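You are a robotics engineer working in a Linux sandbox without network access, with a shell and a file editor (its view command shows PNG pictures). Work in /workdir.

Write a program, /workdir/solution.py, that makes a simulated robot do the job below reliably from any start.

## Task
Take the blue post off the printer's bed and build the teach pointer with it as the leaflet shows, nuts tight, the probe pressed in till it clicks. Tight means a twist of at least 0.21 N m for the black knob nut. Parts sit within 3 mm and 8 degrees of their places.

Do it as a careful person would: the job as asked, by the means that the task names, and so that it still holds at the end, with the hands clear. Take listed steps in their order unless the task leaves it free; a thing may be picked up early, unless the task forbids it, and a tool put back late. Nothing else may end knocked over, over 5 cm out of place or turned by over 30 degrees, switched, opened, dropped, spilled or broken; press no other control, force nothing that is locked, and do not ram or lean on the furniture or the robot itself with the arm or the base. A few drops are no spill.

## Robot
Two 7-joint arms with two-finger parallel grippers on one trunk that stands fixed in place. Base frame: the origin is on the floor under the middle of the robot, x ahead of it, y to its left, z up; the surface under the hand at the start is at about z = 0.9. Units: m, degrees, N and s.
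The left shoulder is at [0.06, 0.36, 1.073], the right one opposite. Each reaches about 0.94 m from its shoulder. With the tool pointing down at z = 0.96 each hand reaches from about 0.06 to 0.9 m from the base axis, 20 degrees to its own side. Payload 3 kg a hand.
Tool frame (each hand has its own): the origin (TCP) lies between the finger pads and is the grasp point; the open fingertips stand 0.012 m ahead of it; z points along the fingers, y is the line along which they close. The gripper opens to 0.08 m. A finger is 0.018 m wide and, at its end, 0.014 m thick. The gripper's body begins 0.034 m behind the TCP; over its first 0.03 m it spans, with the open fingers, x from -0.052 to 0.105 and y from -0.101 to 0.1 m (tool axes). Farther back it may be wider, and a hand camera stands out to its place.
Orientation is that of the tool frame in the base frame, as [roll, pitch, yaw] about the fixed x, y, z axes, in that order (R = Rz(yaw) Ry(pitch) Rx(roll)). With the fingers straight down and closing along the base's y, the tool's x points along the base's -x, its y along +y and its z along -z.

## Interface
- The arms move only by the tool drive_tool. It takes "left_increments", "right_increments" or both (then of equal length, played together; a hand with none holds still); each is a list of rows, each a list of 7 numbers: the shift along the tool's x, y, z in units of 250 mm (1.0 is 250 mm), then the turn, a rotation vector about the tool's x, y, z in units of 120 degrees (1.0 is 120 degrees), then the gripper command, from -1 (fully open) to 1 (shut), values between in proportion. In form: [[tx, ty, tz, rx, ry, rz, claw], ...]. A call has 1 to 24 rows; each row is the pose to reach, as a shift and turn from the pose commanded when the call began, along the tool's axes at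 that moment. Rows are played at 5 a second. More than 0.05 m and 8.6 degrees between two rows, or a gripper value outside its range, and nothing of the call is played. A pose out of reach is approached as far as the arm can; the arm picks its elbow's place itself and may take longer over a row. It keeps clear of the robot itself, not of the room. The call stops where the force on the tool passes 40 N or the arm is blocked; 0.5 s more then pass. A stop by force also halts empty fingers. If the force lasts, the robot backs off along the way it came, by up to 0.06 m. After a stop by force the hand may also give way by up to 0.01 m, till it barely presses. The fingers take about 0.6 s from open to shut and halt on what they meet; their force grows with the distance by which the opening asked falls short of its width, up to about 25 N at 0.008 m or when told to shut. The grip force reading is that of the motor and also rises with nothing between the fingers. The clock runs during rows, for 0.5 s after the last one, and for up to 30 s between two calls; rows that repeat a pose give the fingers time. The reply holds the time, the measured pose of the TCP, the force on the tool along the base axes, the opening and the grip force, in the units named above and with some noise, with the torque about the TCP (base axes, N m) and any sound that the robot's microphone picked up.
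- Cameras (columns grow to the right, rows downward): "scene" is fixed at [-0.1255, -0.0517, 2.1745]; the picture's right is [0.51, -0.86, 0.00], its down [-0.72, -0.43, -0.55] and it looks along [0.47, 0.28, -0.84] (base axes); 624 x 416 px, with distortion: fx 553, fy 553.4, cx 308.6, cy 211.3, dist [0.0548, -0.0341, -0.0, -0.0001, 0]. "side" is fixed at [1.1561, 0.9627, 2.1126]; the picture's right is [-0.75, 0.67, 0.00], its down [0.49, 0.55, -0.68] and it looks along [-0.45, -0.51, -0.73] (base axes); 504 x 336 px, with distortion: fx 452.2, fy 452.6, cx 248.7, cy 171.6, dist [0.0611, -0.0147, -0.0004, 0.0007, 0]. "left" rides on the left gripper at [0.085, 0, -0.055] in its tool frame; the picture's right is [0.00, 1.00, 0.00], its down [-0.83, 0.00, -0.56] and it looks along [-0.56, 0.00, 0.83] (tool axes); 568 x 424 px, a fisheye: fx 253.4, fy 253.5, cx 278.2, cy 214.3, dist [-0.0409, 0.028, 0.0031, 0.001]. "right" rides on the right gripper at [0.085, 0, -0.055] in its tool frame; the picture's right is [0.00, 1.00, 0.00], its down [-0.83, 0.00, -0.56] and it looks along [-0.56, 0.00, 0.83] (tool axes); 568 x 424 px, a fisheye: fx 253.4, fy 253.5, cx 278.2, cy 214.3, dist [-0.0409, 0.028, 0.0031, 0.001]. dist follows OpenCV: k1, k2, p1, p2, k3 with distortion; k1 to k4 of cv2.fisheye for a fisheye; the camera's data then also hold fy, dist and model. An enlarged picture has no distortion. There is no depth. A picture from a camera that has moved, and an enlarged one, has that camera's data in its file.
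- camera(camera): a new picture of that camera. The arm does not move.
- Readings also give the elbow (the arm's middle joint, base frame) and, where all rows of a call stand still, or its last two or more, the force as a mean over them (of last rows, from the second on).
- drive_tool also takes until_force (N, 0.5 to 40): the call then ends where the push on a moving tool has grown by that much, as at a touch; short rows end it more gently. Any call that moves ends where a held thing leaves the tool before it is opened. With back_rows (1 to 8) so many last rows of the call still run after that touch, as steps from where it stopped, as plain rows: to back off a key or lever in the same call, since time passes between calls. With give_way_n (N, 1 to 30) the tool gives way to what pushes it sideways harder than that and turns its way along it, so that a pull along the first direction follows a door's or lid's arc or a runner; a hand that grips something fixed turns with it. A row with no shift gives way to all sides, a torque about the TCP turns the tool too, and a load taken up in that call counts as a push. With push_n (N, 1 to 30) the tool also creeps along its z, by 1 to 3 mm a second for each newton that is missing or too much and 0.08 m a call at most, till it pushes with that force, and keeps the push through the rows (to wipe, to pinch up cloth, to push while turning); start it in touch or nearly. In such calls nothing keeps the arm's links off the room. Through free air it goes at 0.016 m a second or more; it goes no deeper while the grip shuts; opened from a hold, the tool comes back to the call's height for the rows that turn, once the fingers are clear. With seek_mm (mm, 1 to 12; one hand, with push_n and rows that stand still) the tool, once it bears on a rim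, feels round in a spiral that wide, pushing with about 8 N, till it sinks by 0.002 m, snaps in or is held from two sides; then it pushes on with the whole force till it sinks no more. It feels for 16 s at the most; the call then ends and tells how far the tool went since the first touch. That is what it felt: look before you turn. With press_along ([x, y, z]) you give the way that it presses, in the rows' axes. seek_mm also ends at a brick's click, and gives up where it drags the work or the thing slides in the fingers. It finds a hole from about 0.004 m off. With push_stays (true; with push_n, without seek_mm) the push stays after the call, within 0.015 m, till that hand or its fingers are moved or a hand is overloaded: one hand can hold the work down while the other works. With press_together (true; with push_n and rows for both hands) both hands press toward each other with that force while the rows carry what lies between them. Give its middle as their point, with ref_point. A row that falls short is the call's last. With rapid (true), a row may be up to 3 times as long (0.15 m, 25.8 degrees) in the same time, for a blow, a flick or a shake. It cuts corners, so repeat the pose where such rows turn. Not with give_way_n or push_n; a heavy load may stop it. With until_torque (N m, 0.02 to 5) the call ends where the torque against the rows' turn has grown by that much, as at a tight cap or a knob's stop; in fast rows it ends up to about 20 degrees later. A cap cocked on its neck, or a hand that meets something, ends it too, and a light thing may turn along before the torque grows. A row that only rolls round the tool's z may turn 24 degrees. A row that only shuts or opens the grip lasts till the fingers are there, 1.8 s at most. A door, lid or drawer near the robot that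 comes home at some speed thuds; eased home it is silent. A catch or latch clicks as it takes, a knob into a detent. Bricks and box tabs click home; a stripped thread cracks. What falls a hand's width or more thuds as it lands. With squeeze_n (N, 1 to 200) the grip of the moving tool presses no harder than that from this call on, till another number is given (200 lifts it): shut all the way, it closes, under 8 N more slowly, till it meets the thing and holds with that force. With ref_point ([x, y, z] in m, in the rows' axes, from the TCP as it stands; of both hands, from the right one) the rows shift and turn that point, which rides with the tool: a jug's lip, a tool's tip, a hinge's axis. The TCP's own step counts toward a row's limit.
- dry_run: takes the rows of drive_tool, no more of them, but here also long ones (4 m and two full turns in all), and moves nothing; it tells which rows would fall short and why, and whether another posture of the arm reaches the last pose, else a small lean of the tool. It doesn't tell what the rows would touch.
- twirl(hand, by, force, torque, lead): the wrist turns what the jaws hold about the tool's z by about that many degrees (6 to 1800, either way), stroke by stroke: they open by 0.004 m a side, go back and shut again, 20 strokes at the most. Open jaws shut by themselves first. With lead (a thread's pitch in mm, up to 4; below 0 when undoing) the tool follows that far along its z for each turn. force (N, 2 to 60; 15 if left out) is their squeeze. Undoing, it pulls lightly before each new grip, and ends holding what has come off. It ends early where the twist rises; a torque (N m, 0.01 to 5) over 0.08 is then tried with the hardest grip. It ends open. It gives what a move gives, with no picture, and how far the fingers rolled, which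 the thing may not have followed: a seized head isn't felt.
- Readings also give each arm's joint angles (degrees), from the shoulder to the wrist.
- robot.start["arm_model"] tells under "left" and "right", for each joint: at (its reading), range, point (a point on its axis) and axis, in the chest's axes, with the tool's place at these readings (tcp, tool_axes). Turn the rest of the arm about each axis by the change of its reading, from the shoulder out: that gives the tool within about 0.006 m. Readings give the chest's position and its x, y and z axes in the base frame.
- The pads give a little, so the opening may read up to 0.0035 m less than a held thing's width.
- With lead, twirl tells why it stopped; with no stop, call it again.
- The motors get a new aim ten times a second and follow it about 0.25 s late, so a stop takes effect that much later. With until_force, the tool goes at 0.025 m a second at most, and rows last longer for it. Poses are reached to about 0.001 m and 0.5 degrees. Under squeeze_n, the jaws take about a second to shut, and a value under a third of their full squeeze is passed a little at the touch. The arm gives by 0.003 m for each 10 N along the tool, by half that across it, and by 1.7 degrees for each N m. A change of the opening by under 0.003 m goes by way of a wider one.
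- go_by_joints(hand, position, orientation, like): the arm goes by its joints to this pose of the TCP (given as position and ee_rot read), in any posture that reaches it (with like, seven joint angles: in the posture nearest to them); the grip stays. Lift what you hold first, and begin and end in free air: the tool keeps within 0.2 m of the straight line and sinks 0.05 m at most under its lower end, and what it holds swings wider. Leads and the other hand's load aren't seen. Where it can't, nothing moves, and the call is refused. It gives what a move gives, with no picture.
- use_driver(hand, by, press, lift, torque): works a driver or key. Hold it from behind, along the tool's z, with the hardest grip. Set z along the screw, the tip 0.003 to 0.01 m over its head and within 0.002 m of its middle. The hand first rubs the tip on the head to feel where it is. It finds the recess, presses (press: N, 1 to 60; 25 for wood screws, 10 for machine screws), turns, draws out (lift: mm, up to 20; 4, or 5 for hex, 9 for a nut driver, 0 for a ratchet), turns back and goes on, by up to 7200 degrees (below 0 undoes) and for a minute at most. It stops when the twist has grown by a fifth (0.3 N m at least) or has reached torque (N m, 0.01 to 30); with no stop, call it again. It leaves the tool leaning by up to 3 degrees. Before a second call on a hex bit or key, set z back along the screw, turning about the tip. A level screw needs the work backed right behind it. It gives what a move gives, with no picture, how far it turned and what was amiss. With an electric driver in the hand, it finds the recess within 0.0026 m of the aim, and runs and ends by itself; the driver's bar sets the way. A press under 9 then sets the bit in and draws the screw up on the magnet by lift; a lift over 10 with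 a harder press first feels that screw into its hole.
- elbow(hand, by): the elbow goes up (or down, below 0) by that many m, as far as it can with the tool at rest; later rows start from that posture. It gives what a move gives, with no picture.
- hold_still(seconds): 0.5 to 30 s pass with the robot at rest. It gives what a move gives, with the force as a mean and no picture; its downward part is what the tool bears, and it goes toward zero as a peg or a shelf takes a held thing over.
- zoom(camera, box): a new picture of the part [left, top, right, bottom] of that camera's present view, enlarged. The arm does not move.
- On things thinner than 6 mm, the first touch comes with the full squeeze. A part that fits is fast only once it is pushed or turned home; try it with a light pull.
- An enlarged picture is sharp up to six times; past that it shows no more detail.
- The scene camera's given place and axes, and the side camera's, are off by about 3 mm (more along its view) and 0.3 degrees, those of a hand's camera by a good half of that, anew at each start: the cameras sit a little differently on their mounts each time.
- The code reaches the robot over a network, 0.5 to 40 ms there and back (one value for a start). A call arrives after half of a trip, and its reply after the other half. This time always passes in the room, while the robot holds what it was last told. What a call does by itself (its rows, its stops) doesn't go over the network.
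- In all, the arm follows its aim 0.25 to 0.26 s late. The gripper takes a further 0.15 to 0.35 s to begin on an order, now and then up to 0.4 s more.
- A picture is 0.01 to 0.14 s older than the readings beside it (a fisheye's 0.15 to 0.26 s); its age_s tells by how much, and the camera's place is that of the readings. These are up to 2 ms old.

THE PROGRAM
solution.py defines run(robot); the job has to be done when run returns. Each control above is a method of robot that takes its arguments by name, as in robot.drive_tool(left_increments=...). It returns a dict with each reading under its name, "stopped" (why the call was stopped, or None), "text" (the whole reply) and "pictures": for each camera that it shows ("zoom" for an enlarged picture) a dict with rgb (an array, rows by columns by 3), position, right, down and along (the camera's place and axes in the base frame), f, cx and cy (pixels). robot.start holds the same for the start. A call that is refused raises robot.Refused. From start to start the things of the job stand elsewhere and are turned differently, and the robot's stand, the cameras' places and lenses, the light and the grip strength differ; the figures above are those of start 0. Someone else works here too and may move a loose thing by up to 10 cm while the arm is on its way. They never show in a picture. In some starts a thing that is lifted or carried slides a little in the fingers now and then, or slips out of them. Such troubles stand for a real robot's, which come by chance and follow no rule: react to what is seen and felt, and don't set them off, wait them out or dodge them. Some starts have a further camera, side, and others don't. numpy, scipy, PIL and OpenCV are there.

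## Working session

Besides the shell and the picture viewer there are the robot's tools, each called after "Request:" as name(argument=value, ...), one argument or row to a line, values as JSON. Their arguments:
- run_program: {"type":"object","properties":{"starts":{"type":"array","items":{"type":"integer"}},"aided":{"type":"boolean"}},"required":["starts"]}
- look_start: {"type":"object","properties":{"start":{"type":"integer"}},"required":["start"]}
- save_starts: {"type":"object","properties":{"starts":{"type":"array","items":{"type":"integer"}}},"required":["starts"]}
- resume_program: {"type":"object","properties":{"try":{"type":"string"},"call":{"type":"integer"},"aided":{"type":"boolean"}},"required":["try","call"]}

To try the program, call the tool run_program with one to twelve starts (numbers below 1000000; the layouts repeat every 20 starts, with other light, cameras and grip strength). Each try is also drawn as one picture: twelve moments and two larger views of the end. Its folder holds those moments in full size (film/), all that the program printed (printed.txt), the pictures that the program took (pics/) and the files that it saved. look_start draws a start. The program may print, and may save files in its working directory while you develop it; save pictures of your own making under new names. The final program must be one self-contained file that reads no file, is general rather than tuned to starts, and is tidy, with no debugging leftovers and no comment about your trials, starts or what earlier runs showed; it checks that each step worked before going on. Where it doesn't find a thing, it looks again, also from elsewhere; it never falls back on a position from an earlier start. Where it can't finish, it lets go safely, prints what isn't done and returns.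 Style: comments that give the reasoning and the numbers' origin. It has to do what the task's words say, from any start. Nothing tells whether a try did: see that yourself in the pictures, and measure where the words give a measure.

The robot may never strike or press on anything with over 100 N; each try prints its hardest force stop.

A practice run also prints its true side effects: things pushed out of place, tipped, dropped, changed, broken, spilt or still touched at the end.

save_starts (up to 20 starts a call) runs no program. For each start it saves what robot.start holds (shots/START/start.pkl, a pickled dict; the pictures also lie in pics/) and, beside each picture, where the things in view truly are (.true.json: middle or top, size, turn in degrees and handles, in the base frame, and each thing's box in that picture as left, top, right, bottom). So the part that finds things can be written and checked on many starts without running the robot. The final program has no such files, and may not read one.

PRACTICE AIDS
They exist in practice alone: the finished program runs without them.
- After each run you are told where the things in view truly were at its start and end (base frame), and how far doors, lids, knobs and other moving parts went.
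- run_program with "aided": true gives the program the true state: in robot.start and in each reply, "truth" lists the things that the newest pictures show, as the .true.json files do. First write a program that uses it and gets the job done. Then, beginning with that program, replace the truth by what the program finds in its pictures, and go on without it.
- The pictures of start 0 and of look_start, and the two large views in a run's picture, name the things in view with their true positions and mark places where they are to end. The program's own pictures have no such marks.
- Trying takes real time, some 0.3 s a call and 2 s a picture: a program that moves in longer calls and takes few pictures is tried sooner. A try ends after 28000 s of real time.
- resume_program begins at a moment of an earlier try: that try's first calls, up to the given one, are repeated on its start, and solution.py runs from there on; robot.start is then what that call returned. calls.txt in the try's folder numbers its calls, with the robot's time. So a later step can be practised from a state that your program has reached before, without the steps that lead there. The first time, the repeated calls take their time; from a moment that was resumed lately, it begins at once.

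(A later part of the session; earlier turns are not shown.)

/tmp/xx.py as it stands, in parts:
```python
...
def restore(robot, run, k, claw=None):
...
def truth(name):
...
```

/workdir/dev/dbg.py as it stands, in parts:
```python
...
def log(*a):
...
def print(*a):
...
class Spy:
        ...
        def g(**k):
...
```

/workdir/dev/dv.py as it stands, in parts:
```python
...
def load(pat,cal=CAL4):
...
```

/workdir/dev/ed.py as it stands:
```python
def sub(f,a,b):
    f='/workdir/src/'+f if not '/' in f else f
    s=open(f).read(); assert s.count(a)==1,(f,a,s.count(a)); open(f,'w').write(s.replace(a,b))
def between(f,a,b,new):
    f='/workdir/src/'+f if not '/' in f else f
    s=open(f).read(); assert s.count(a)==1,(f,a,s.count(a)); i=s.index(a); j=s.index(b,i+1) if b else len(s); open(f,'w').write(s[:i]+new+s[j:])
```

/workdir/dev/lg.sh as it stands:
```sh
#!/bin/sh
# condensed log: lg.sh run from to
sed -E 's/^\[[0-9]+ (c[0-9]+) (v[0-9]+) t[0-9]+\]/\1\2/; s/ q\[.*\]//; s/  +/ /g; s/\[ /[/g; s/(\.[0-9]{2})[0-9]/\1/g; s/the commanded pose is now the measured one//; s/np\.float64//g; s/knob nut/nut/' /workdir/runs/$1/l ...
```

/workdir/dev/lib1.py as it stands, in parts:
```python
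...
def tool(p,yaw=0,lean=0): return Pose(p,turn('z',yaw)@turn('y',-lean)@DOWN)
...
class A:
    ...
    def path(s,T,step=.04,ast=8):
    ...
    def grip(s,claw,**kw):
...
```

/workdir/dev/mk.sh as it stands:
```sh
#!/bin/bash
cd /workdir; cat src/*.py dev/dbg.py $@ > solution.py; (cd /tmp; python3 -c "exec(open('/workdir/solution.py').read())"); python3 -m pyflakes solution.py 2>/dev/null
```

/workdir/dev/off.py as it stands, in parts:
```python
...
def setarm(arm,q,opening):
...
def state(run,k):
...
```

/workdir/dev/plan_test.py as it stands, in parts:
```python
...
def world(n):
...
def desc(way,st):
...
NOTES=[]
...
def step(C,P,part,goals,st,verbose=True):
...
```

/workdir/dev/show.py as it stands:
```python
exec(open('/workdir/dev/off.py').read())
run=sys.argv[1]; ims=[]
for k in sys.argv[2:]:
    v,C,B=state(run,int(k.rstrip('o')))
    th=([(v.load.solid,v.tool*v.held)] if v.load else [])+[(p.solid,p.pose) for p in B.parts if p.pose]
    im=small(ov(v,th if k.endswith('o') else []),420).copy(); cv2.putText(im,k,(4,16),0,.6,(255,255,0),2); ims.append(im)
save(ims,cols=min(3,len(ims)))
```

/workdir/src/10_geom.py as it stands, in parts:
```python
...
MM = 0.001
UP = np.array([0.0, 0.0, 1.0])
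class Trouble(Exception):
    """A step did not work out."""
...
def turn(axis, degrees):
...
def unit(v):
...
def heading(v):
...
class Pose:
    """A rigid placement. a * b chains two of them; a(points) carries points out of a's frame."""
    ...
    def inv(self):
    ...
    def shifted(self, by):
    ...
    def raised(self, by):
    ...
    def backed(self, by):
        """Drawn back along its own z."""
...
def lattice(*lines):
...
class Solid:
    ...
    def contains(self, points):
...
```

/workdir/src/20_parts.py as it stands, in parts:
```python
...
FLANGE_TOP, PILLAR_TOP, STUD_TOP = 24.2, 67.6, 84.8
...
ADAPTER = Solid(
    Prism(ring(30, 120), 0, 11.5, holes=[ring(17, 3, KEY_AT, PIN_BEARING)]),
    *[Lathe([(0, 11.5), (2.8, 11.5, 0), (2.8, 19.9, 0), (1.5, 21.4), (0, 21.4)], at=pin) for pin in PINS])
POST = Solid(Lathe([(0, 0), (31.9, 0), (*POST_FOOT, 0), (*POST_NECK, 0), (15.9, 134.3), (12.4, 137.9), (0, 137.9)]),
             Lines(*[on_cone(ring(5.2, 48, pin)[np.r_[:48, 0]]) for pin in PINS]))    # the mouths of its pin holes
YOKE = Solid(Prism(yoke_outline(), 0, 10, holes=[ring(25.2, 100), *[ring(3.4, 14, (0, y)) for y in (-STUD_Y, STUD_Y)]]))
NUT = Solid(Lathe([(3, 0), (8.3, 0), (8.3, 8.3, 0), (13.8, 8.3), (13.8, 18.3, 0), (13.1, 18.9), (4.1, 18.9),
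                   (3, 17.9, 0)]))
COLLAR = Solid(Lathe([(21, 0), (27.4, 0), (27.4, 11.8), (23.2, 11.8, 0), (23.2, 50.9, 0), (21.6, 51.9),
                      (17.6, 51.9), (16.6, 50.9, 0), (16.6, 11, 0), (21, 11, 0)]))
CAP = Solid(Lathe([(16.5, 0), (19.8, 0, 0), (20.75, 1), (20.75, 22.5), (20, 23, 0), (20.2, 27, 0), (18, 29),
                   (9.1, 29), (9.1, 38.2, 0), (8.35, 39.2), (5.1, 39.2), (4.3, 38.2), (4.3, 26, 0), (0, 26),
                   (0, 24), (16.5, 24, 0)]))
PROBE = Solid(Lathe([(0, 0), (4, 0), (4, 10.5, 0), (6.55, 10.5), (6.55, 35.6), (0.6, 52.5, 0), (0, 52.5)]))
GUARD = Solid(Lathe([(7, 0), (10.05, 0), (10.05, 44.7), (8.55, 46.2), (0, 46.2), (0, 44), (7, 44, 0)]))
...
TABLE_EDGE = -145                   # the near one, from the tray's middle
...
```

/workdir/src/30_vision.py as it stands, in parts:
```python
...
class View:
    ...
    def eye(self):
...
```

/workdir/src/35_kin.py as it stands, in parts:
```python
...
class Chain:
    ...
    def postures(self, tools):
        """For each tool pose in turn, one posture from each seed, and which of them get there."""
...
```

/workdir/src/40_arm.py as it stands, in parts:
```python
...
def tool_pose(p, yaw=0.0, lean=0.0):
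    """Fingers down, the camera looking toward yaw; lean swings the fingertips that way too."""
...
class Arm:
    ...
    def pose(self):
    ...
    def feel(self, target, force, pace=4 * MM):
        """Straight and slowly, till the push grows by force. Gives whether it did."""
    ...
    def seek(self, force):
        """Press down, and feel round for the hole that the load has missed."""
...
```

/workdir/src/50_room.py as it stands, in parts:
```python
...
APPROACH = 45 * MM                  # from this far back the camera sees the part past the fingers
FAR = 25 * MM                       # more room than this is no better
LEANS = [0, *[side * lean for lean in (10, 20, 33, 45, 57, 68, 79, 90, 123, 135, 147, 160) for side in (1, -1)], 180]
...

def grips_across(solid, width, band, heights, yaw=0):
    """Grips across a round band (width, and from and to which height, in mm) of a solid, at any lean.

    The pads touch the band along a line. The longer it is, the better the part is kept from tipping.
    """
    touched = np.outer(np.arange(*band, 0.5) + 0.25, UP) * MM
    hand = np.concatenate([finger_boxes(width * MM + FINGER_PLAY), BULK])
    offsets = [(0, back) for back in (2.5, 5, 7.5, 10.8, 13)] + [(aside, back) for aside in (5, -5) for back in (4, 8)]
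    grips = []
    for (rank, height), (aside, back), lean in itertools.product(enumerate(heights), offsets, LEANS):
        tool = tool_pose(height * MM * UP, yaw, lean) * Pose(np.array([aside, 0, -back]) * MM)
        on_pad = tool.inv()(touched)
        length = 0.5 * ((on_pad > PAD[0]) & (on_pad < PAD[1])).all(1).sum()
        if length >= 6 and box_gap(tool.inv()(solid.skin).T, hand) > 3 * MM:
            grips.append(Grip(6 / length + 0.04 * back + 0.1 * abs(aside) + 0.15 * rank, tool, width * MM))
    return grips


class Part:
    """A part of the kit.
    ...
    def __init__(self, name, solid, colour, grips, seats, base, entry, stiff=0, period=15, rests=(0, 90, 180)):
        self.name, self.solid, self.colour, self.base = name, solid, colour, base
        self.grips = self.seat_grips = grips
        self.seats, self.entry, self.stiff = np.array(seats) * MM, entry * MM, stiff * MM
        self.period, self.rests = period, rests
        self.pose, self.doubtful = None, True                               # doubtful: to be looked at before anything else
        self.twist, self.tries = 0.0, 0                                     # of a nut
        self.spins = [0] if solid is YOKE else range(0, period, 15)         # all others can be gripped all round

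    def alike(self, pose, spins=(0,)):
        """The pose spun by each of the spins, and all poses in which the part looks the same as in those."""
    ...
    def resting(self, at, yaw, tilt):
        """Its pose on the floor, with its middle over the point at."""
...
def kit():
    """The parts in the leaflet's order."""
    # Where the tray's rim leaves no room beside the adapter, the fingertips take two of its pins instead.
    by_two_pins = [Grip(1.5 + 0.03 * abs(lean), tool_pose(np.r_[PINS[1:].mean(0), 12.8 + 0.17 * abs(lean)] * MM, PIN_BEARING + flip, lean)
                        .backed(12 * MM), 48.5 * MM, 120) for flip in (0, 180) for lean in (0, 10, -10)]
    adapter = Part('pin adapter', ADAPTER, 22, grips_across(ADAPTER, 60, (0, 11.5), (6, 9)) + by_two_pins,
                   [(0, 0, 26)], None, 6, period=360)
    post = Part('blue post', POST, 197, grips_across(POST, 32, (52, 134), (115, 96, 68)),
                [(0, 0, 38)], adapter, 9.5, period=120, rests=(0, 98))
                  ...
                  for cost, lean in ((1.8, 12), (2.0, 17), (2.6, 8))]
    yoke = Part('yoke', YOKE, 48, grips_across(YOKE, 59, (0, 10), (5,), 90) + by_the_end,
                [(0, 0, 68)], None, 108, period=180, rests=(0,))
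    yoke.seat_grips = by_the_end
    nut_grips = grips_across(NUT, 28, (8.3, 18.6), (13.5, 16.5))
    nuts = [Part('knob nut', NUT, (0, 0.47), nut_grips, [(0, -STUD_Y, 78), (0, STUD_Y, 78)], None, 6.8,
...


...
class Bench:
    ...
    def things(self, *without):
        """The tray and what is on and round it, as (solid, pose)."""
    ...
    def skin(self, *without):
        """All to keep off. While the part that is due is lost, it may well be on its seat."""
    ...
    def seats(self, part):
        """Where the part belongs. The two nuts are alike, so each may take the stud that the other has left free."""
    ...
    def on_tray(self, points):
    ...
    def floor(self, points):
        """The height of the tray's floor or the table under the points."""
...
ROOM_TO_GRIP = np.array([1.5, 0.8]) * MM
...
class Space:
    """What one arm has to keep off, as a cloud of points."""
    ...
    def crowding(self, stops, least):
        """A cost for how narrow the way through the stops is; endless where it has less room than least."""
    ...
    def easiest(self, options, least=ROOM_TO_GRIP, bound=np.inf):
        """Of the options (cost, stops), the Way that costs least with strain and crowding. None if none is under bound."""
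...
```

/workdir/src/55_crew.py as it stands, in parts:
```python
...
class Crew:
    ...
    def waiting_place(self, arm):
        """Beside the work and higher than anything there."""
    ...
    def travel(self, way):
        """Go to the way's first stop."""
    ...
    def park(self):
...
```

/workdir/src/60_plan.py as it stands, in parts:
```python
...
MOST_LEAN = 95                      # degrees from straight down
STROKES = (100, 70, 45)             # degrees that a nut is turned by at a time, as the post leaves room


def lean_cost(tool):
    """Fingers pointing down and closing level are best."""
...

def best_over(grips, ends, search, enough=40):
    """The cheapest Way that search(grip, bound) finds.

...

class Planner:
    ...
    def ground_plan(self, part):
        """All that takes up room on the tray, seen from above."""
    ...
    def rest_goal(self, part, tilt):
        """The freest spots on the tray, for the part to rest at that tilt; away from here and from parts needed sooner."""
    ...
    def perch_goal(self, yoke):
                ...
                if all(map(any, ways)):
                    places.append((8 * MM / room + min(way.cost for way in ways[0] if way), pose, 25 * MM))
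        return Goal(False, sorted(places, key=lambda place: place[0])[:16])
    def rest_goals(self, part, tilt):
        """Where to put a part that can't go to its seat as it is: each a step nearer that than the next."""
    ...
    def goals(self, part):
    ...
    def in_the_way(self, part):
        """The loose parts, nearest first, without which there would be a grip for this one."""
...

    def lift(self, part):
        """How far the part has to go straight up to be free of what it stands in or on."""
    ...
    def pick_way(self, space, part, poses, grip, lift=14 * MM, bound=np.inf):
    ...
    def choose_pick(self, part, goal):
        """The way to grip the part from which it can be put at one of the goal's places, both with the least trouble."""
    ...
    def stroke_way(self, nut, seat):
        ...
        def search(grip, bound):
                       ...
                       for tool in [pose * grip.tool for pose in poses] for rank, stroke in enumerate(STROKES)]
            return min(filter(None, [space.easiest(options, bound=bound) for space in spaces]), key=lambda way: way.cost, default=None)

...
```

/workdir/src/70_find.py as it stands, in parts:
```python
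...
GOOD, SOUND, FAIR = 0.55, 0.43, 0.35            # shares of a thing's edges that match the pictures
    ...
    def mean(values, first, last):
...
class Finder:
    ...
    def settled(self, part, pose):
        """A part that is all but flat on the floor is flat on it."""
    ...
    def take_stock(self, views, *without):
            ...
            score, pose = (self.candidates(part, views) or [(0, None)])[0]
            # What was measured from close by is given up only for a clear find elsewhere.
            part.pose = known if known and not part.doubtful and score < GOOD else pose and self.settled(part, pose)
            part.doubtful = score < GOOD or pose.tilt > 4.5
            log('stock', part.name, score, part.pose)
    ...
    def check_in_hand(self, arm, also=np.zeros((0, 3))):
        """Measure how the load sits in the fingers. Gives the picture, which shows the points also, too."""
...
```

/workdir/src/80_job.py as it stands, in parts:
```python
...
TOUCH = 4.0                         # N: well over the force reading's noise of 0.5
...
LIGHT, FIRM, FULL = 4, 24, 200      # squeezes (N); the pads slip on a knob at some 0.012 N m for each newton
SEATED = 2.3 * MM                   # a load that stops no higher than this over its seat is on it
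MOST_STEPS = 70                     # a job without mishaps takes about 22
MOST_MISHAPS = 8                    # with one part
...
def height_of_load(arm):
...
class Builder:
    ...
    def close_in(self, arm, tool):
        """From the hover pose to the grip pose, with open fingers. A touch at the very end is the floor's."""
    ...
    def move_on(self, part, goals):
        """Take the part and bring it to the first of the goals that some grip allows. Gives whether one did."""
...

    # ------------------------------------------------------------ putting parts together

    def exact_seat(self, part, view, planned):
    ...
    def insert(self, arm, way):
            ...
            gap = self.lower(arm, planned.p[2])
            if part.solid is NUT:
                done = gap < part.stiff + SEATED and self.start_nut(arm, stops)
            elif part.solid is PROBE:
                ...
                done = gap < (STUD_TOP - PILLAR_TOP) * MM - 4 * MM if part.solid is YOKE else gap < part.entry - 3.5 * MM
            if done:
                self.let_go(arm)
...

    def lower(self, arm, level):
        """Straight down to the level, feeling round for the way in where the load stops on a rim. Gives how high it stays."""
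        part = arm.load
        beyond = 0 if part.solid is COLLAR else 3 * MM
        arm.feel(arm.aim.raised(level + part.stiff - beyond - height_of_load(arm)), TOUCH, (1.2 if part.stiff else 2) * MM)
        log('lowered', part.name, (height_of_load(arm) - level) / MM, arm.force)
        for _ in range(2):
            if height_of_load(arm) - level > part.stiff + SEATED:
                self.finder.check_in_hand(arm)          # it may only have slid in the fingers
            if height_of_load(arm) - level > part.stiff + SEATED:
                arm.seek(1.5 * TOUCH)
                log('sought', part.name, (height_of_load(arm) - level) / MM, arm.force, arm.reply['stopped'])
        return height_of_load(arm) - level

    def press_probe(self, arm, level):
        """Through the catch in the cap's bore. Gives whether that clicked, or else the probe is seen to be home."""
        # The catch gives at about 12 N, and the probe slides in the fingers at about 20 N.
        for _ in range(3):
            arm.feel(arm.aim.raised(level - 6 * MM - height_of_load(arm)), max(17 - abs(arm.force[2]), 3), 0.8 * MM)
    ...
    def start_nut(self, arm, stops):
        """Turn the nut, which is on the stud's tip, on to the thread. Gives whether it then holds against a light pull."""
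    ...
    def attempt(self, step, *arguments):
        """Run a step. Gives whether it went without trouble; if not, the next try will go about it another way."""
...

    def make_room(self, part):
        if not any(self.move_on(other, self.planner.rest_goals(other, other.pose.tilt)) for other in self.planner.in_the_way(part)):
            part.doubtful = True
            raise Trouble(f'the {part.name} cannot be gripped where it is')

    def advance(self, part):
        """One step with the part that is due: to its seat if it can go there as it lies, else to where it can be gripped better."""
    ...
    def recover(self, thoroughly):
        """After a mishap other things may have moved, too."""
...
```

```bash
cd /workdir; cat > /tmp/e.py <<'EOF'
import sys; sys.path.insert(0,'dev')
from ed import *
sub('src/60_plan.py', '''    def lift(self, part):''', '''    def free_slides(self, part):
        """Directions and lengths by which the part can be slid to more room: (cost, bearing, length)."""
        bench, middle, ground = self.bench, part.pose(part.solid.middle), self.ground_plan(part)
        own, others = part.pose(part.solid.sparse_skin), bench.skin(part)
        others = others[np.linalg.norm(others - middle, axis=1) < part.solid.radius + SLIDES[-1]]
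        for bearing, length in itertools.product(range(0, 360, 15), SLIDES):
            shift = length * turn('z', bearing)[:, 0]
            # Raised a little, so that what it lies on does not count as in its way.
            met = [part.solid.contains(part.pose.shifted(k * shift + 2 * MM * UP).inv()(others)).sum() for k in np.linspace(0, 1, 10)]
            if max(met) <= met[0] and bench.tray.inv()(middle + shift)[0] > (TABLE_EDGE + 20) * MM:
                room = min(ground.query((own + shift)[:, :2])[0].min(), 40 * MM)
                yield 60 * MM / (room + 10 * MM) + 2 - 2 * bench.on_tray(own + shift).mean(), bearing, length

    def push_way(self, part):
        """The easiest way to slide the part to more room, with shut fingers that come down behind it."""
        own, middle, options = part.pose(part.solid.skin), part.pose(part.solid.middle), []
        # The tips go just over the floor or just over the tray's rim.
        heights = [z for z in own[:, 2].min() + np.array([3, 11]) * MM if z < own[:, 2].max() - 4 * MM]
        for cost, bearing, length in self.free_slides(part):
            ahead, aside, _ = turn('z', bearing).T
            behind = ((own - middle) @ ahead)[np.abs((own - middle) @ aside) < 15 * MM].min() - 20 * MM
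            for z, yaw, lean in itertools.product(heights, range(0, 360, 90), (0, 20, -20, 40, -40)):
                tips = np.r_[(middle + behind * ahead)[:2], z + 10 * MM * abs(np.sin(np.radians(lean)))]
                start = tool_pose(tips, bearing + yaw, lean).backed(12 * MM)
                end = start.shifted((length + 8 * MM) * ahead)
                options.append((cost + lean_cost(start), [(pose, 0) for pose in (start.backed(APPROACH), start, end, end.backed(APPROACH))]))
        space = Space(self.bench, self.arms[0])
        options = [(cost, stops) for cost, stops in options if np.isfinite(space.crowding(stops[1::-1], ROOM_TO_GRIP))]
        return cheapest(Space(self.bench, arm, part).easiest(options) for arm in self.arms)

    def lift(self, part):''')
sub('src/60_plan.py', '''def best_over(''', '''def cheapest(ways):
    return min(filter(None, ways), key=lambda way: way.cost, default=None)


def best_over(''')
sub('src/60_plan.py', "min(filter(None, [space.easiest(options, bound=bound) for space in spaces]), key=lambda way: way.cost, default=None)", "cheapest(space.easiest(options, bound=bound) for space in spaces)")
sub('src/60_plan.py', "min(way.cost for way in ways[0] if way)", "cheapest(ways[0]).cost")
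sub('src/60_plan.py', '''as the post leaves room
''', '''as the post leaves room
SLIDES = (25 * MM, 45 * MM)         # how far a part is pushed that lies where it cannot be gripped
''')
between('src/80_job.py', '    def make_room', '    def advance', '''    def make_room(self, part):
        """For a part that cannot be gripped: take away another that is in the way, or else push it clear."""
        if not any(self.move_on(other, self.planner.rest_goals(other, other.pose.tilt)) for other in self.planner.in_the_way(part)):
            self.push(part)

''')
sub('src/80_job.py', '''    # ------------------------------------------------------------ putting parts together
''', '''    def push(self, part):
        way, part.doubtful = self.planner.push_way(part), True
        if not way:
            raise Trouble(f'the {part.name} cannot be gripped where it is')
        log('push', part.name, way)
        arm, (start, _), (end, _) = way.arm, *way.stops[1:3]
        self.crew.travel(way)
        self.close_in(arm, start)
        blocked = arm.feel(end, 0.75 * TOUCH, 3 * MM)       # less than would make the stand walk
        shift = arm.pose.p - start.p
        log('pushed', blocked, shift / MM, arm.force)
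        part.pose = part.pose.shifted(shift - 8 * MM * unit(shift))
        arm.feel(arm.aim.shifted(-3 * MM * unit(shift)).backed(APPROACH), 3 * TOUCH, 5 * MM)
        if blocked:
            raise Trouble(f'the {part.name} is caught')

    # ------------------------------------------------------------ putting parts together
''')
# one threshold for seeking and for being on
between('src/80_job.py', '''            if part.solid is NUT:
                done = gap''', '''            if done:''', '''            done = gap < part.guided
            if done and part.solid is NUT:
                done = self.start_nut(arm, stops)
            if done and part.solid is PROBE:
                done = self.press_probe(arm, planned.p[2])
''')
between('src/80_job.py', '    def lower(', '    def press_probe', '''    def lower(self, arm, level):
        """Straight down to the level, feeling round for the way in where the load stops on a rim. Gives how high it stays.

        Once on its guide a part needs no more help, and feeling round would only drag the stand.
        """
        part = arm.load
        beyond = 0 if part.solid is COLLAR else 3 * MM
        arm.feel(arm.aim.raised(level + part.stiff - beyond - height_of_load(arm)), TOUCH, (1.2 if part.stiff else 2) * MM)
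        log('lowered', part.name, (height_of_load(arm) - level) / MM, arm.force)
        for _ in range(2):
            if height_of_load(arm) - level > part.guided:
                self.finder.check_in_hand(arm)          # it may only have slid in the fingers
            if height_of_load(arm) - level > part.guided:
                arm.seek(1.5 * TOUCH)
                log('sought', part.name, (height_of_load(arm) - level) / MM, arm.force, arm.reply['stopped'])
        return height_of_load(arm) - level

''')
sub('src/80_job.py', "SEATED = 2.3 * MM                   # a load that stops no higher than this over its seat is on it\n", "")
sub('src/50_room.py', "FAR = 25 * MM ", "SEATED = 2.3 * MM                   # a load that stops no higher than this over its seat is on it\nFAR = 25 * MM ")
sub('src/50_room.py', '''        self.period, self.rests = period, rests
''', '''        self.guided = self.stiff + SEATED if stiff else self.entry - 3.5 * MM   # no higher over its seat, it is past the rim
        self.period, self.rests = period, rests
''')
sub('src/50_room.py', "    yoke.seat_grips = by_the_end\n", "    yoke.seat_grips, yoke.guided = by_the_end, (STUD_TOP - PILLAR_TOP - 4) * MM\n")
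EOF
python /tmp/e.py; sh dev/mk.sh
cat > /tmp/pt.py <<'EOF'
exec(open('/workdir/dev/plan_test.py').read().split("if __name__")[0])
v,C,B=state('040_start102',68)
for a in C.arms:
    q,ok=a.chain.postures([C.waiting_place(a)]); setarm(a,q[0],.08)
B.built=B.parts[:2]; P=Planner(B,C.arms); y=B.parts[2]; st=B.stand.p[:2]
print([(p.name, p.pose and ((p.pose.p-B.stand.p)*1000).round()) for p in B.parts])
t=time.time(); print([(round(c,1),b,l) for c,b,l in P.free_slides(y)], time.time()-t)
w=P.push_way(y); print(time.time()-t, w and desc(w,st), w and (w.stops[2][0].p-w.stops[1][0].p)*1000)
EOF
export OMP_NUM_THREADS=1; python /tmp/pt.py
```

```text
[('pin adapter', array([ 0.,  0., 26.])), ('blue post', array([ 0.,  0., 38.])), ('yoke', array([  52., -201.,   19.])), ('knob nut', array([105., -64.,  -4.])), ('knob nut', array([ 114., -113.,   -4.])), ('collar', array([ -37., -148.,    0.])), ('cap', array([-55., 110.,   0.])), ('probe', array([-47., 261.,   3.])), ('guard', array([ 107., -193.,   -4.]))]
[(np.float64(5.8), 90, 0.025), (np.float64(4.8), 90, 0.045), (np.float64(5.8), 105, 0.025), (np.float64(5.9), 105, 0.045), (np.float64(5.8), 120, 0.025), (np.float64(5.9), 120, 0.045), (np.float64(5.7), 135, 0.025), (np.float64(5.9), 135, 0.045), (np.float64(5.8), 150, 0.025), (np.float64(5.3), 165, 0.025), (np.float64(4.3), 180, 0.025), (np.float64(4.5), 195, 0.025), (np.float64(4.9), 210, 0.025), (np.float64(6.3), 225, 0.025), (np.float64(6.3), 240, 0.025), (np.float64(6.4), 255, 0.025), (np.float64(6.2), 270, 0.025)] 0.054247140884399414
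1.026850938796997 r c6.6 (56,-294,25) yaw90 lean20 [ 0. 53.  0.]
```

```bash
cd /workdir; sh dev/lg.sh 040_start102 | grep -n "stock\|measured" | head -40; sed -n 205,214p runs/040_start102/calls.txt
```

```text
5:c39v15 stock yoke 0.86 (35.3 160.4 9.8 y0.4 t0.6)
6:c39v15 stock pin adapter 0.74 (-51.3 190.0 0.0 y20.6 t0.0)
7:c39v15 stock cap 0.55 (-55.3 110.2 0.0 y0.0 t0.0)
8:c39v15 stock guard 0.73 (107.2 -193.4 -4.0 y0.0 t0.0)
9:c39v15 stock collar 0.52 (-35.8 -148.2 0.0 y-0.1 t0.0)
10:c39v15 stock probe 0.53 (30.5 -204.8 0.0 y0.3 t0.0)
11:c39v15 stock nut 0.57 (104.7 -64.0 -4.0 y-0.0 t0.0)
12:c39v15 stock nut 0.70 (114.3 -113.2 -4.0 y-0.0 t0.0)
13:c45v17 measured collar 0.60 (-37.0 -148.4 -0.8 y-0.1 t0.6)
14:c51v19 measured probe 0.85 (30.2 -204.9 -0.4 y0.3 t0.1)
50:c205v48 stock probe 0.18 (30.2 -204.7 0.0 y0.3 t0.0)
51:c211v50 measured yoke 0.92 (52.3 -200.4 19.1 y-177.7 t42.5)
55:c240v61 stock probe 0.25 (-47.3 261.5 2.7 y-179.3 t90.4)
56:c246v63 measured yoke 0.87 (52.3 -200.5 19.1 y-177.8 t42.5)
60:c269v68 measured yoke 0.86 (52.4 -200.8 18.7 y-177.7 t42.3)
64:c300v79 stock probe 0.22 (24.6 -194.5 0.0 y-0.0 t0.0)
65:c310v81 measured yoke 0.89 (52.4 -200.9 18.6 y-177.8 t42.6)
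69:c328v86 measured yoke 0.88 (52.5 -200.7 19.3 y-177.8 t42.6)
73:c358v97 stock probe 0.25 (25.3 -205.7 0.0 y1.4 t0.0)
74:c364v99 measured yoke 0.87 (52.6 -201.1 18.8 y-177.7 t42.2)
78:c386v104 measured yoke 0.86 (52.6 -200.8 18.8 y-177.7 t42.3)
82:c417v115 stock probe 0.24 (25.3 -205.8 0.0 y0.3 t0.0)
205 342.1 s zoom
206 361.9 s go_by_joints
207 362.9 s hold_still
208 362.9 s zoom
209 369.1 s go_by_joints
210 370.1 s hold_still
211 370.1 s zoom
212 385.2 s go_by_joints
213 386.6 s drive_tool
214 387.6 s hold_still
```

```bash
cd /workdir; cat > /tmp/e.py <<'EOF'
import sys; sys.path.insert(0,'dev')
from ed import *
sub('src/70_find.py', '''            # What was measured from close by is given up only for a clear find elsewhere.
            part.pose = known if known and not part.doubtful and score < GOOD else pose and self.settled(part, pose)
''','''            # It may merely be hidden, so a known place is given up only for a clear find elsewhere.
            part.pose = known if known and score < (FAIR if part.doubtful else GOOD) else pose and self.settled(part, pose)
''')
EOF
python /tmp/e.py
cat > /tmp/x.py <<'EOF'
@guarded
def run(robot):
    b, arm = restore(robot, '040_start102', 50)
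    B = b.bench; B.built = B.parts[:2]
    y = B.parts[2]; y.pose = Pose(*pickle.load(open('/workdir/runs/040_start102/v068.pkl', 'rb'))['parts'][2]); y.doubtful = False
    for i in range(8):
        if B.due is not y: break
        if not b.attempt(b.advance, y): b.recover(False)
        log('truth', truth('yoke'), truth('probe'))
    b.crew.park()
EOF
cat dev/res.py /tmp/x.py > /tmp/xx.py; sh dev/mk.sh /tmp/xx.py
```

```text
(no output)
```

Request:
resume_program(
  try="040_start102",
  call=211,
  aided=true,
)

```text
start 102: the program ran to its end; ended at 640 s after 136 calls; force stops 0; side effects: none; picture: runs/041_start102/film.png
truly, at the start (base frame, m): blue printed part middle [0.785, -0.051, 1.058], turned 54.0 degrees; pin adapter middle [0.35, 0.12, 0.915], turned -70.0 degrees; clamp yoke middle [0.435, 0.09, 0.919], turned -90.0 degrees; grip collar middle [0.364, -0.219, 0.93], turned -118.0 degrees; nose cap middle [0.345, 0.04, 0.923], turned -90.0 degrees; tip guard middle [0.507, -0.265, 0.923], turned 125.0 degrees; black knob nut middle [0.514, -0.184, 0.909], turned 178.0 degrees; black knob nut middle [0.504, -0.135, 0.909], turned -138.0 degrees; steel probe middle [0.43, -0.275, 0.93], turned -90.0 degrees; print key middle [0.668, -0.324, 1.061], slid to -0.0 (shut 0.0, open 0.003); stop key middle [0.668, -0.361, 1.061], slid to -0.0 (shut 0.0, open 0.003); heat key middle [0.668, -0.324, 1.03], slid to -0.0 (shut 0.0, open 0.003); feed key middle [0.668, -0.361, 1.03], slid to -0.0 (shut 0.0, open 0.003); bed key middle [0.668, -0.324, 0.999], slid to -0.0 (shut 0.0, open 0.003); home key middle [0.668, -0.361, 0.999], slid to -0.0 (shut 0.0, open 0.003); printer power switch middle [0.666, -0.324, 0.967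], turned to 14.0 degrees (shut -14.0, open 14.0)
truly, at the end (base frame, m): blue printed part middle [0.4, -0.07, 1.011], turned -90.0 degrees; pin adapter middle [0.4, -0.07, 0.941], turned -90.0 degrees; clamp yoke middle [0.457, -0.233, 0.909], turned -85.0 degrees; grip collar middle [0.364, -0.219, 0.93], turned -118.0 degrees; nose cap middle [0.345, 0.04, 0.923], turned -90.0 degrees; tip guard middle [0.507, -0.265, 0.923], turned 125.0 degrees; black knob nut middle [0.514, -0.184, 0.909], turned 178.0 degrees; black knob nut middle [0.504, -0.135, 0.909], turned -138.0 degrees; steel probe middle [0.427, -0.276, 0.93], turned -90.0 degrees; pointer leaflet middle [0.382, 0.424, 1.033], turned -90.0 degrees; bed adhesive spray trigger middle [0.57, 0.669, 1.08], turned to -0.0 degrees (shut 0.0, open 20.0)
truly, parts that move: print key slides from 0 (shut) to 3 (open) mm: -0 at the start, -0 to -0 on the way, -0 at the end; stop key slides from 0 (shut) to 3 (open) mm: -0 at the start, -0 to -0 on the way, -0 at the end; heat key slides from 0 (shut) to 3 (open) mm: -0 at the start, -0 to -0 on the way, -0 at the end; feed key slides from 0 (shut) to 3 (open) mm: -0 at the start, -0 to -0 on the way, -0 at the end; bed key slides from 0 (shut) to 3 (open) mm: -0 at the start, -0 to -0 on the way, -0 at the end; home key slides from 0 (shut) to 3 (open) mm: -0 at the start, -0 to -0 on the way, -0 at the end; printer power switch turns from -14 (shut) to 14 (open) degrees: 14 at the start, 14 to 14 on the way, 14 at the end; head cable chain slides from 0 (shut) to 55 (open) mm: 0 at the start, 0 to 0 on the way, 0 at the end
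Trouble: the yoke cannot be gripped where it is
Trouble: the yoke cannot be gripped where it is
Trouble: the yoke cannot be gripped where it is
Trouble: the yoke cannot be gripped where it is
Trouble: the yoke cannot be gripped where it is
Trouble: the yoke cannot be gripped where it is
Trouble: the yoke cannot be gripped where it is
```

```bash
cd /workdir; sh dev/lg.sh 041_start102; export OMP_NUM_THREADS=1; python dev/show.py 041_start102 1o 2o 3o
```

```text
c0v0 push yoke r c6.6 (56 -294 25) yaw-90 lean-20
c7v0 pushed False [-0.56 53.36 0.15] [1.1 0. 0.1]
c8v0 truth [(array([57., -163., 5.]), -85.0, 0)] [(array([27., -206., 26.]), -90.0, 7)]
c15v2 measured yoke 0.80 (57.1 -163.3 -0.4 y4.8 t0.1)
c15v2 PRINT Trouble: the yoke cannot be gripped where it is
c23v4 stand 0.62 (0.0 0.0 0.0 y0.4 t0.0)
c26v5 seated blue post 0.58 (-0.4 0.8 38.1 y-119.8 t0.4)
c26v5 truth [(array([57., -163., 5.]), -85.0, 0)] [(array([27., -206., 26.]), -90.0, 7)]
c32v7 measured yoke 0.85 (56.8 -163.2 -0.4 y4.7 t0.3)
c32v7 PRINT Trouble: the yoke cannot be gripped where it is
c38v9 stand 0.59 (0.2 0.2 0.0 y0.2 t0.0)
c42v10 seated blue post 0.60 (-0.2 0.7 38.0 y-119.9 t0.3)
c42v10 truth [(array([57., -163., 5.]), -85.0, 0)] [(array([27., -206., 26.]), -90.0, 7)]
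c52v12 measured yoke 0.87 (56.5 -163.6 -0.5 y4.7 t0.3)
c52v12 PRINT Trouble: the yoke cannot be gripped where it is
c59v14 stand 0.60 (-0.3 0.0 0.0 y0.0 t0.0)
c64v15 seated blue post 0.70 (-0.1 -0.5 38.0 y-120.1 t0.2)
c64v15 truth [(array([57., -163., 5.]), -85.0, 0)] [(array([27., -206., 26.]), -90.0, 7)]
c70v17 measured yoke 0.89 (56.7 -163.6 -0.6 y4.7 t0.2)
c70v17 PRINT Trouble: the yoke cannot be gripped where it is
c79v19 stand 0.53 (-0.0 0.3 0.0 y-0.3 t0.0)
c82v20 seated blue post 0.69 (-0.4 -0.5 38.1 y-120.4 t0.3)
c82v20 truth [(array([57., -163., 5.]), -85.0, 0)] [(array([27., -206., 26.]), -90.0, 7)]
c88v22 measured yoke 0.85 (57.0 -163.7 -0.5 y4.8 t0.1)
c88v22 PRINT Trouble: the yoke cannot be gripped where it is
c96v24 stand 0.56 (-0.2 -0.2 0.0 y-0.0 t0.0)
c99v25 seated blue post 0.69 (0.3 -0.6 37.9 y-120.1 t0.2)
c99v25 truth [(array([57., -163., 5.]), -85.0, 0)] [(array([27., -206., 26.]), -90.0, 7)]
c105v27 measured yoke 0.85 (57.4 -163.5 -0.5 y4.8 t0.5)
c105v27 PRINT Trouble: the yoke cannot be gripped where it is
c112v29 stand 0.54 (0.3 -0.0 0.0 y0.2 t0.0)
c117v30 seated blue post 0.69 (-0.0 -0.5 38.2 y-120.1 t0.2)
c117v30 truth [(array([57., -163., 5.]), -85.0, 0)] [(array([27., -206., 26.]), -90.0, 7)]
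c123v32 measured yoke 0.86 (57.0 -163.5 -0.3 y4.7 t0.1)
c123v32 PRINT Trouble: the yoke cannot be gripped where it is
c131v34 stand 0.59 (-0.1 0.3 0.0 y-0.1 t0.0)
c134v35 seated blue post 0.64 (0.0 -0.7 38.2 y-120.3 t0.2)
c134v35 truth [(array([57., -163., 5.]), -85.0, 0)] [(array([27., -206., 26.]), -90.0, 7)]
```

View /tmp/m.png

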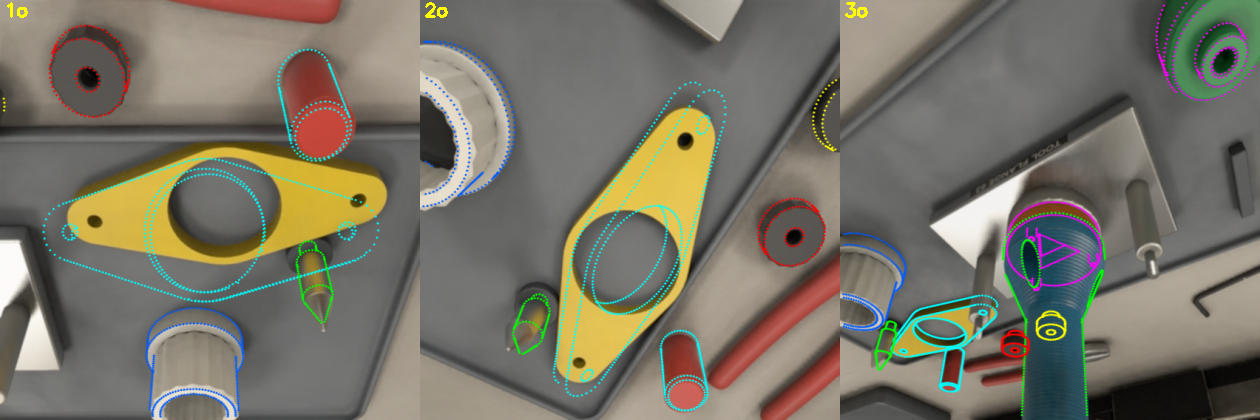

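```bash
cd /workdir; cat > /tmp/e.py <<'EOF'
import sys; sys.path.insert(0,'dev')
from ed import *
sub('src/50_room.py', "def grips_across(solid, width, band, heights, yaw=0):", "def grips_across(solid, width, band, heights, yaw=0, at=(0, 0)):")
sub('src/50_room.py', "touched = np.outer(np.arange(*band, 0.5) + 0.25, UP) * MM", "touched = lattice([at[0]], [at[1]], np.arange(*band, 0.5) + 0.25) * MM")
sub('src/50_room.py', "tool_pose(height * MM * UP, yaw, lean)", "tool_pose(np.r_[at, height] * MM, yaw, lean)")
sub('src/50_room.py', '''    yoke = Part('yoke', YOKE, 48, grips_across(YOKE, 59, (0, 10), (5,), 90) + by_the_end,
''', '''    # Where its waist is blocked, one finger goes into its eye and the other beyond its end.
    by_the_eye = [grip._replace(cost=grip.cost + 2) for yaw in (0, 180) for grip in grips_across(YOKE, 49, (0, 10), (5,), yaw, (0, 46.5))]
    yoke = Part('yoke', YOKE, 48, grips_across(YOKE, 59, (0, 10), (5,), 90) + by_the_end + by_the_eye,
''')
sub('src/60_plan.py', '''with shut fingers that come down behind it."""''', '''with shut fingers that come down behind it or in the yoke's eye."""''')
sub('src/60_plan.py', '''            for z, yaw, lean in itertools.product(heights, range(0, 360, 90), (0, 20, -20, 40, -40)):
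                tips = np.r_[(middle + behind * ahead)[:2]''', '''            offsets = [behind, 0] if part.solid is YOKE else [behind]
            for offset, z, yaw, lean in itertools.product(offsets, heights, range(0, 360, 90), (0, 20, -20, 40, -40)):
                tips = np.r_[(middle + offset * ahead)[:2]''')
EOF
python /tmp/e.py; sh dev/mk.sh
cat > /tmp/pt.py <<'EOF'
exec(open('/workdir/dev/plan_test.py').read().split("if __name__")[0])
v,C,B=state('041_start102',3)
for a in C.arms:
    q,ok=a.chain.postures([C.waiting_place(a)]); setarm(a,q[0],.08)
B.built=B.parts[:2]; P=Planner(B,C.arms); y=B.parts[2]; st=B.stand.p[:2]
print([(round(g.cost,1),round(g.width*1000), round(g.tool.tilt), (g.tool.p*1000).round()) for g in y.grips if g.width<.05 and g.width>.04][:12])
t=time.time(); print([(round(float(c),1),b,l) for c,b,l in P.free_slides(y)], time.time()-t)
w=P.push_way(y); print(time.time()-t, w and desc(w,st), w and (w.stops[2][0].p-w.stops[1][0].p)*1000)
step(C,P,y,P.goals(y),st)
EOF
export OMP_NUM_THREADS=1; python /tmp/pt.py
```

```text
[(np.float64(2.7), 49, 180, array([ 0., 46.,  8.])), (np.float64(2.7), 49, 170, array([-0., 46.,  7.])), (np.float64(2.7), 49, 170, array([ 0., 46.,  7.])), (np.float64(2.7), 49, 0, array([-0., 46.,  2.])), (np.float64(2.8), 49, 180, array([ 0., 46., 10.])), (np.float64(2.8), 49, 170, array([-1., 46., 10.])), (np.float64(2.8), 49, 170, array([ 1., 46., 10.])), (np.float64(2.8), 49, 0, array([-0., 46.,  0.])), (np.float64(2.9), 49, 180, array([ 0., 46., 12.])), (np.float64(2.9), 49, 170, array([-1., 46., 12.])), (np.float64(2.9), 49, 170, array([ 1., 46., 12.])), (np.float64(2.9), 49, 0, array([-0., 46., -2.]))]
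[] 0.057575225830078125
0.14184951782226562 None None
   yoke         g1 r c4.4 (61,-210,16) yaw-175 lean-0 -> r c1.4 (-118,191,25) yaw90 lean0 1.0s d d
```

```bash
cd /workdir; cat > dev/fall_test.py <<'EOF'
exec(open('/workdir/dev/plan_test.py').read().split("if __name__")[0])
def case(seed):
    rng=np.random.default_rng(seed); n=int(rng.integers(20)); r,C,B,st=world(n); P=Planner(B,C.arms)
    k=int(rng.choice([0,1,2,2,3,4,5,6,7,8])); part=B.parts[k]
    if k==0: step(C,P,B.parts[1],P.rest_goals(B.parts[1],0),st,False)
    for p in B.parts[:k]:
        p.pose=None; p.pose=B.seats(p)[0]; B.built.append(p)
    while True:
        xy=st+rng.normal([-.01,0],[.06,.12]); tilt=rng.choice([t for t in part.rests if not (part.solid in (POST,PROBE,GUARD) and t in (0,180)) and not(part.solid in (ADAPTER,CAP) and t==90 and rng.random()<.7)])
        at=np.r_[xy,0]; at[2]=B.floor(at)
        if (np.abs(xy-st)<[.04,.068]).all(): at[2]=.904+.0125
        pose=part.resting(at,rng.uniform(0,360),tilt)
        part.pose=None; pts=pose(part.solid.skin)
        others=np.vstack([B.skin(part)])
        if B.tray.inv()(at)[0]>-.135 and B.tray.inv()(at)[0]<.2 and abs(xy[1]-st[1])<.29 and not part.solid.contains(pose.raised(.001).inv()(others)).any() and not any(s.contains(pl.inv()(pts+[0,0,.001])).any() for s,pl in B.things(part)): break
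    part.pose=pose; trace=[]; t=time.time()
    head=f'{seed} L{n} {part.name} {((xy-st)*1000).round()} z{(at[2]-.904)*1000:.0f} t{tilt} h{heading(pose.axis):.0f}'
    import io,contextlib
    for i in range(8):
        with contextlib.redirect_stdout(io.StringIO()):
            g=step(C,P,part,P.goals(part),st)
            if not part.pose: trace.append('NOPLACE'); break
            if g:
                trace.append('seat' if g.is_seat else f'rest{part.pose.tilt:.0f}')
                if g.is_seat: break
                if 100<part.pose.tilt<120:
                    m=part.pose(part.solid.middle); part.pose=part.resting(np.r_[m[:2],B.floor(m)],heading(part.pose.axis),90)
            else:
                o=next(P.in_the_way(part),None)
                if o and step(C,P,o,P.rest_goals(o,o.pose.tilt),st): trace.append('moved '+o.name); continue
                w=P.push_way(part)
                if not w: trace.append('DEAD'); break
                s=w.stops[2][0].p-w.stops[1][0].p; part.pose=part.pose.shifted(s-.008*unit(s)); m=part.pose(part.solid.middle)
                if not (np.abs(m[:2]-st)<[.045,.072]).all(): part.pose=part.pose.raised(B.floor(m)-part.pose(part.solid.skin)[:,2].min())
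                trace.append('push')
        if any('NOROUTE' in x for x in NOTES): trace.append('(noroute)')
    print('ok  ' if trace[-1]=='seat' else 'FAIL',head,' '.join(trace),f'{time.time()-t:.0f}s',flush=True)
if __name__=='__main__':
    for seed in range(int(sys.argv[1]),int(sys.argv[2])): case(seed)
EOF
export OMP_NUM_THREADS=1; (timeout 560 python dev/fall_test.py 0 100 > /tmp/f1.txt 2>&1 &  timeout 560 python dev/fall_test.py 100 200 > /tmp/f2.txt 2>&1; wait); cat /tmp/f1.txt /tmp/f2.txt | cut -c1-140
```

```text
ok   0 L17 collar [ 12. 156.] z0 t0 h0 seat 6s
FAIL 1 L9 knob nut [39. 40.] z12 t180 h112 push rest180 rest110 rest90 rest90 rest90 rest90 rest90 181s
ok   2 L16 yoke [ -15. -164.] z0 t0 h0 rest4 seat 2s
ok   3 L16 pin adapter [-13. 169.] z0 t90 h173 seat 4s
<string>:44: UserWarning: Gimbal lock detected. Setting third angle to zero since it is not possible to uniquely determine all angles.
ok   4 L14 guard [-20. 200.] z0 t90 h29 seat 3s
FAIL 5 L13 probe [-89. -30.] z0 t90 h103 push push push push push push push DEAD 128s
ok   6 L8 knob nut [-18. 122.] z0 t50 h119 moved cap seat 16s
ok   7 L18 collar [  -4. -112.] z0 t0 h0 seat 5s
FAIL 8 L14 yoke [133. -65.] z-4 t0 h0 push push push push push push push push 79s
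ok   9 L8 probe [   5. -199.] z0 t90 h-80 rest90 seat 8s
ok   10 L15 guard [-54. -94.] z0 t90 h54 seat 3s
ok   11 L2 blue post [-104.  106.] z0 t98 h113 seat 1s
ok   12 L12 yoke [ -17. -140.] z0 t0 h0 rest4 seat 2s
ok   13 L17 probe [ -32. -217.] z0 t90 h89 seat 2s
ok   14 L3 probe [ -69. -189.] z0 t90 h-50 seat 1s
FAIL 15 L18 collar [ 34. -65.] z12 t180 h7 push DEAD 49s
FAIL 100 L15 probe [ 7. 94.] z0 t90 h15 DEAD 17s
ok   101 L6 guard [-62. 116.] z0 t90 h170 seat 1s
<string>:44: UserWarning: Gimbal lock detected. Setting third angle to zero since it is not possible to uniquely determine all angles.
ok   102 L8 blue post [-76. -91.] z0 t98 h-1 seat 2s
ok   103 L11 yoke [-36. 203.] z0 t0 h0 rest4 seat 3s
FAIL 104 L14 probe [-27. -35.] z12 t90 h-63 DEAD 17s
ok   105 L5 collar [ -19. -142.] z0 t0 h0 seat 5s
ok   106 L10 guard [  47. -183.] z0 t90 h116 seat 1s
ok   107 L2 collar [  18. -166.] z0 t96 h-146 moved probe seat 11s
FAIL 108 L0 probe [ 31. 131.] z0 t90 h172 push DEAD 30s
FAIL 109 L11 knob nut [-24.  36.] z12 t50 h75 DEAD 37s
ok   110 L11 guard [ -2. 149.] z0 t90 h-179 seat 1s
ok   111 L9 blue post [-64. 107.] z0 t98 h-93 seat 2s
ok   112 L3 blue post [   8. -122.] z0 t98 h-12 seat 1s
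ok   113 L5 pin adapter [139.  60.] z-4 t0 h0 seat 2s
ok   114 L3 cap [   3. -107.] z0 t180 h-128 rest90 seat 19s
ok   115 L12 cap [  20. -102.] z0 t0 h0 seat 2s
ok   116 L4 blue post [-70. -44.] z0 t98 h100 seat 1s
ok   117 L2 probe [  44. -162.] z0 t90 h130 seat 1s
ok   118 L7 guard [ 9. 98.] z0 t90 h-44 push seat 12s
ok   119 L8 guard [-22.  86.] z0 t90 h-8 push push seat 21s
ok   120 L6 probe [-44. 142.] z0 t90 h124 seat 1s
ok   121 L5 collar [132. -44.] z-4 t0 h0 seat 5s
FAIL 122 L17 probe [-38.   3.] z12 t90 h75 DEAD 17s
FAIL 123 L0 collar [-140.  -44.] z-4 t180 h100 rest180 rest180 rest180 rest180 rest180 rest180 rest180 rest180 97s
ok   124 L17 cap [ -45. -133.] z0 t180 h-22 rest90 seat 10s
FAIL 125 L9 probe [-61. -66.] z0 t90 h-77 push push push push push push push push 143s
<string>:39: UserWarning: Gimbal lock detected. Setting third angle to zero since it is not possible to uniquely determine all angles.
ok   126 L6 pin adapter [-32. 196.] z0 t0 h0 seat 3s
```

```bash
cd /workdir; pgrep -af fall_test; git status 2>/dev/null | head -2; grep -n "def free_slides" -A32 src/60_plan.py
cat > /tmp/pt.py <<'EOF'
exec(open('/workdir/dev/plan_test.py').read().split("if __name__")[0])
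r,C,B,st=world(0); P=Planner(B,C.arms)
for p in B.parts[:5]:
    p.pose=None; p.pose=B.seats(p)[0]; B.built.append(p)
c=B.parts[5]
c.pose=c.resting(np.r_[st+[-.04,-.17],.904],0,180)
for q in B.parts[6:]: print(q.name, q.pose and ((q.pose.p[:2]-st)*1000).round())
S=[Space(B,a,c) for a in C.arms]
print('pickable leans',sorted({(round(180-g.tool.tilt)*int(np.sign(g.tool.R[0,2]) or 1), round((g.tool.backed(-0).p[2])*1000)) for g in c.grips if any(P.pick_way(s,c,c.alike(c.pose,range(0,15,15)),g) for s in S[1:])}))
for tilt in (96,110):
    t=time.time(); g=P.rest_goal(c,tilt); print(tilt,len(g.places)); w=P.choose_pick(c,g); print(w and desc(w,st),time.time()-t)
EOF
export OMP_NUM_THREADS=1; timeout 300 python /tmp/pt.py
```

```text
130:    def free_slides(self, part):
131-        """Directions and lengths by which the part can be slid to more room: (cost, bearing, length)."""
132-        bench, middle, ground = self.bench, part.pose(part.solid.middle), self.ground_plan(part)
133-        own, others = part.pose(part.solid.sparse_skin), bench.skin(part)
134-        others = others[np.linalg.norm(others - middle, axis=1) < part.solid.radius + SLIDES[-1]]
135-        for bearing, length in itertools.product(range(0, 360, 15), SLIDES):
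136-            shift = length * turn('z', bearing)[:, 0]
137-            # Raised a little, so that what it lies on does not count as in its way.
138-            met = [part.solid.contains(part.pose.shifted(k * shift + 2 * MM * UP).inv()(others)).sum() for k in np.linspace(0, 1, 10)]
139-            if max(met) <= met[0] and bench.tray.inv()(middle + shift)[0] > (TABLE_EDGE + 20) * MM:
140-                room = min(ground.query((own + shift)[:, :2])[0].min(), 40 * MM)
141-                yield 60 * MM / (room + 10 * MM) + 2 - 2 * bench.on_tray(own + shift).mean(), bearing, length
142-
143-    def push_way(self, part):
144-        """The easiest way to slide the part to more room, with shut fingers that come down behind it or in the yoke's eye."""
145-        own, middle, options = part.pose(part.solid.skin), part.pose(part.solid.middle), []
146-        # The tips go just over the floor or just over the tray's rim.
147-        heights = [z for z in own[:, 2].min() + np.array([3, 11]) * MM if z < own[:, 2].max() - 4 * MM]
148-        for cost, bearing, length in self.free_slides(part):
149-            ahead, aside, _ = turn('z', bearing).T
150-            behind = ((own - middle) @ ahead)[np.abs((own - middle) @ aside) < 15 * MM].min() - 20 * MM
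151-            offsets = [behind, 0] if part.solid is YOKE else [behind]
152-            for offset, z, yaw, lean in itertools.product(offsets, heights, range(0, 360, 90), (0, 20, -20, 40, -40)):
153-                tips = np.r_[(middle + offset * ahead)[:2], z + 10 * MM * abs(np.sin(np.radians(lean)))]
154-                start = tool_pose(tips, bearing + yaw, lean).backed(12 * MM)
155-                end = start.shifted((length + 8 * MM) * ahead)
156-                options.append((cost + lean_cost(start), [(pose, 0) for pose in (start.backed(APPROACH), start, end, end.backed(APPROACH))]))
157-        space = Space(self.bench, self.arms[0])
158-        options = [(cost, stops) for cost, stops in options if np.isfinite(space.crowding(stops[1::-1], ROOM_TO_GRIP))]
159-        return cheapest(Space(self.bench, arm, part).easiest(options) for arm in self.arms)
160-
161-    def lift(self, part):
162-        """How far the part has to go straight up to be free of what it stands in or on."""
cap [-36. 110.]
probe [  30. -205.]
guard [-87. -91.]
pickable leans [(180, 24), (180, 27), (180, 28), (180, 29), (180, 30)]
96 48
None 4.217717170715332
110 48
None 4.079275131225586
```

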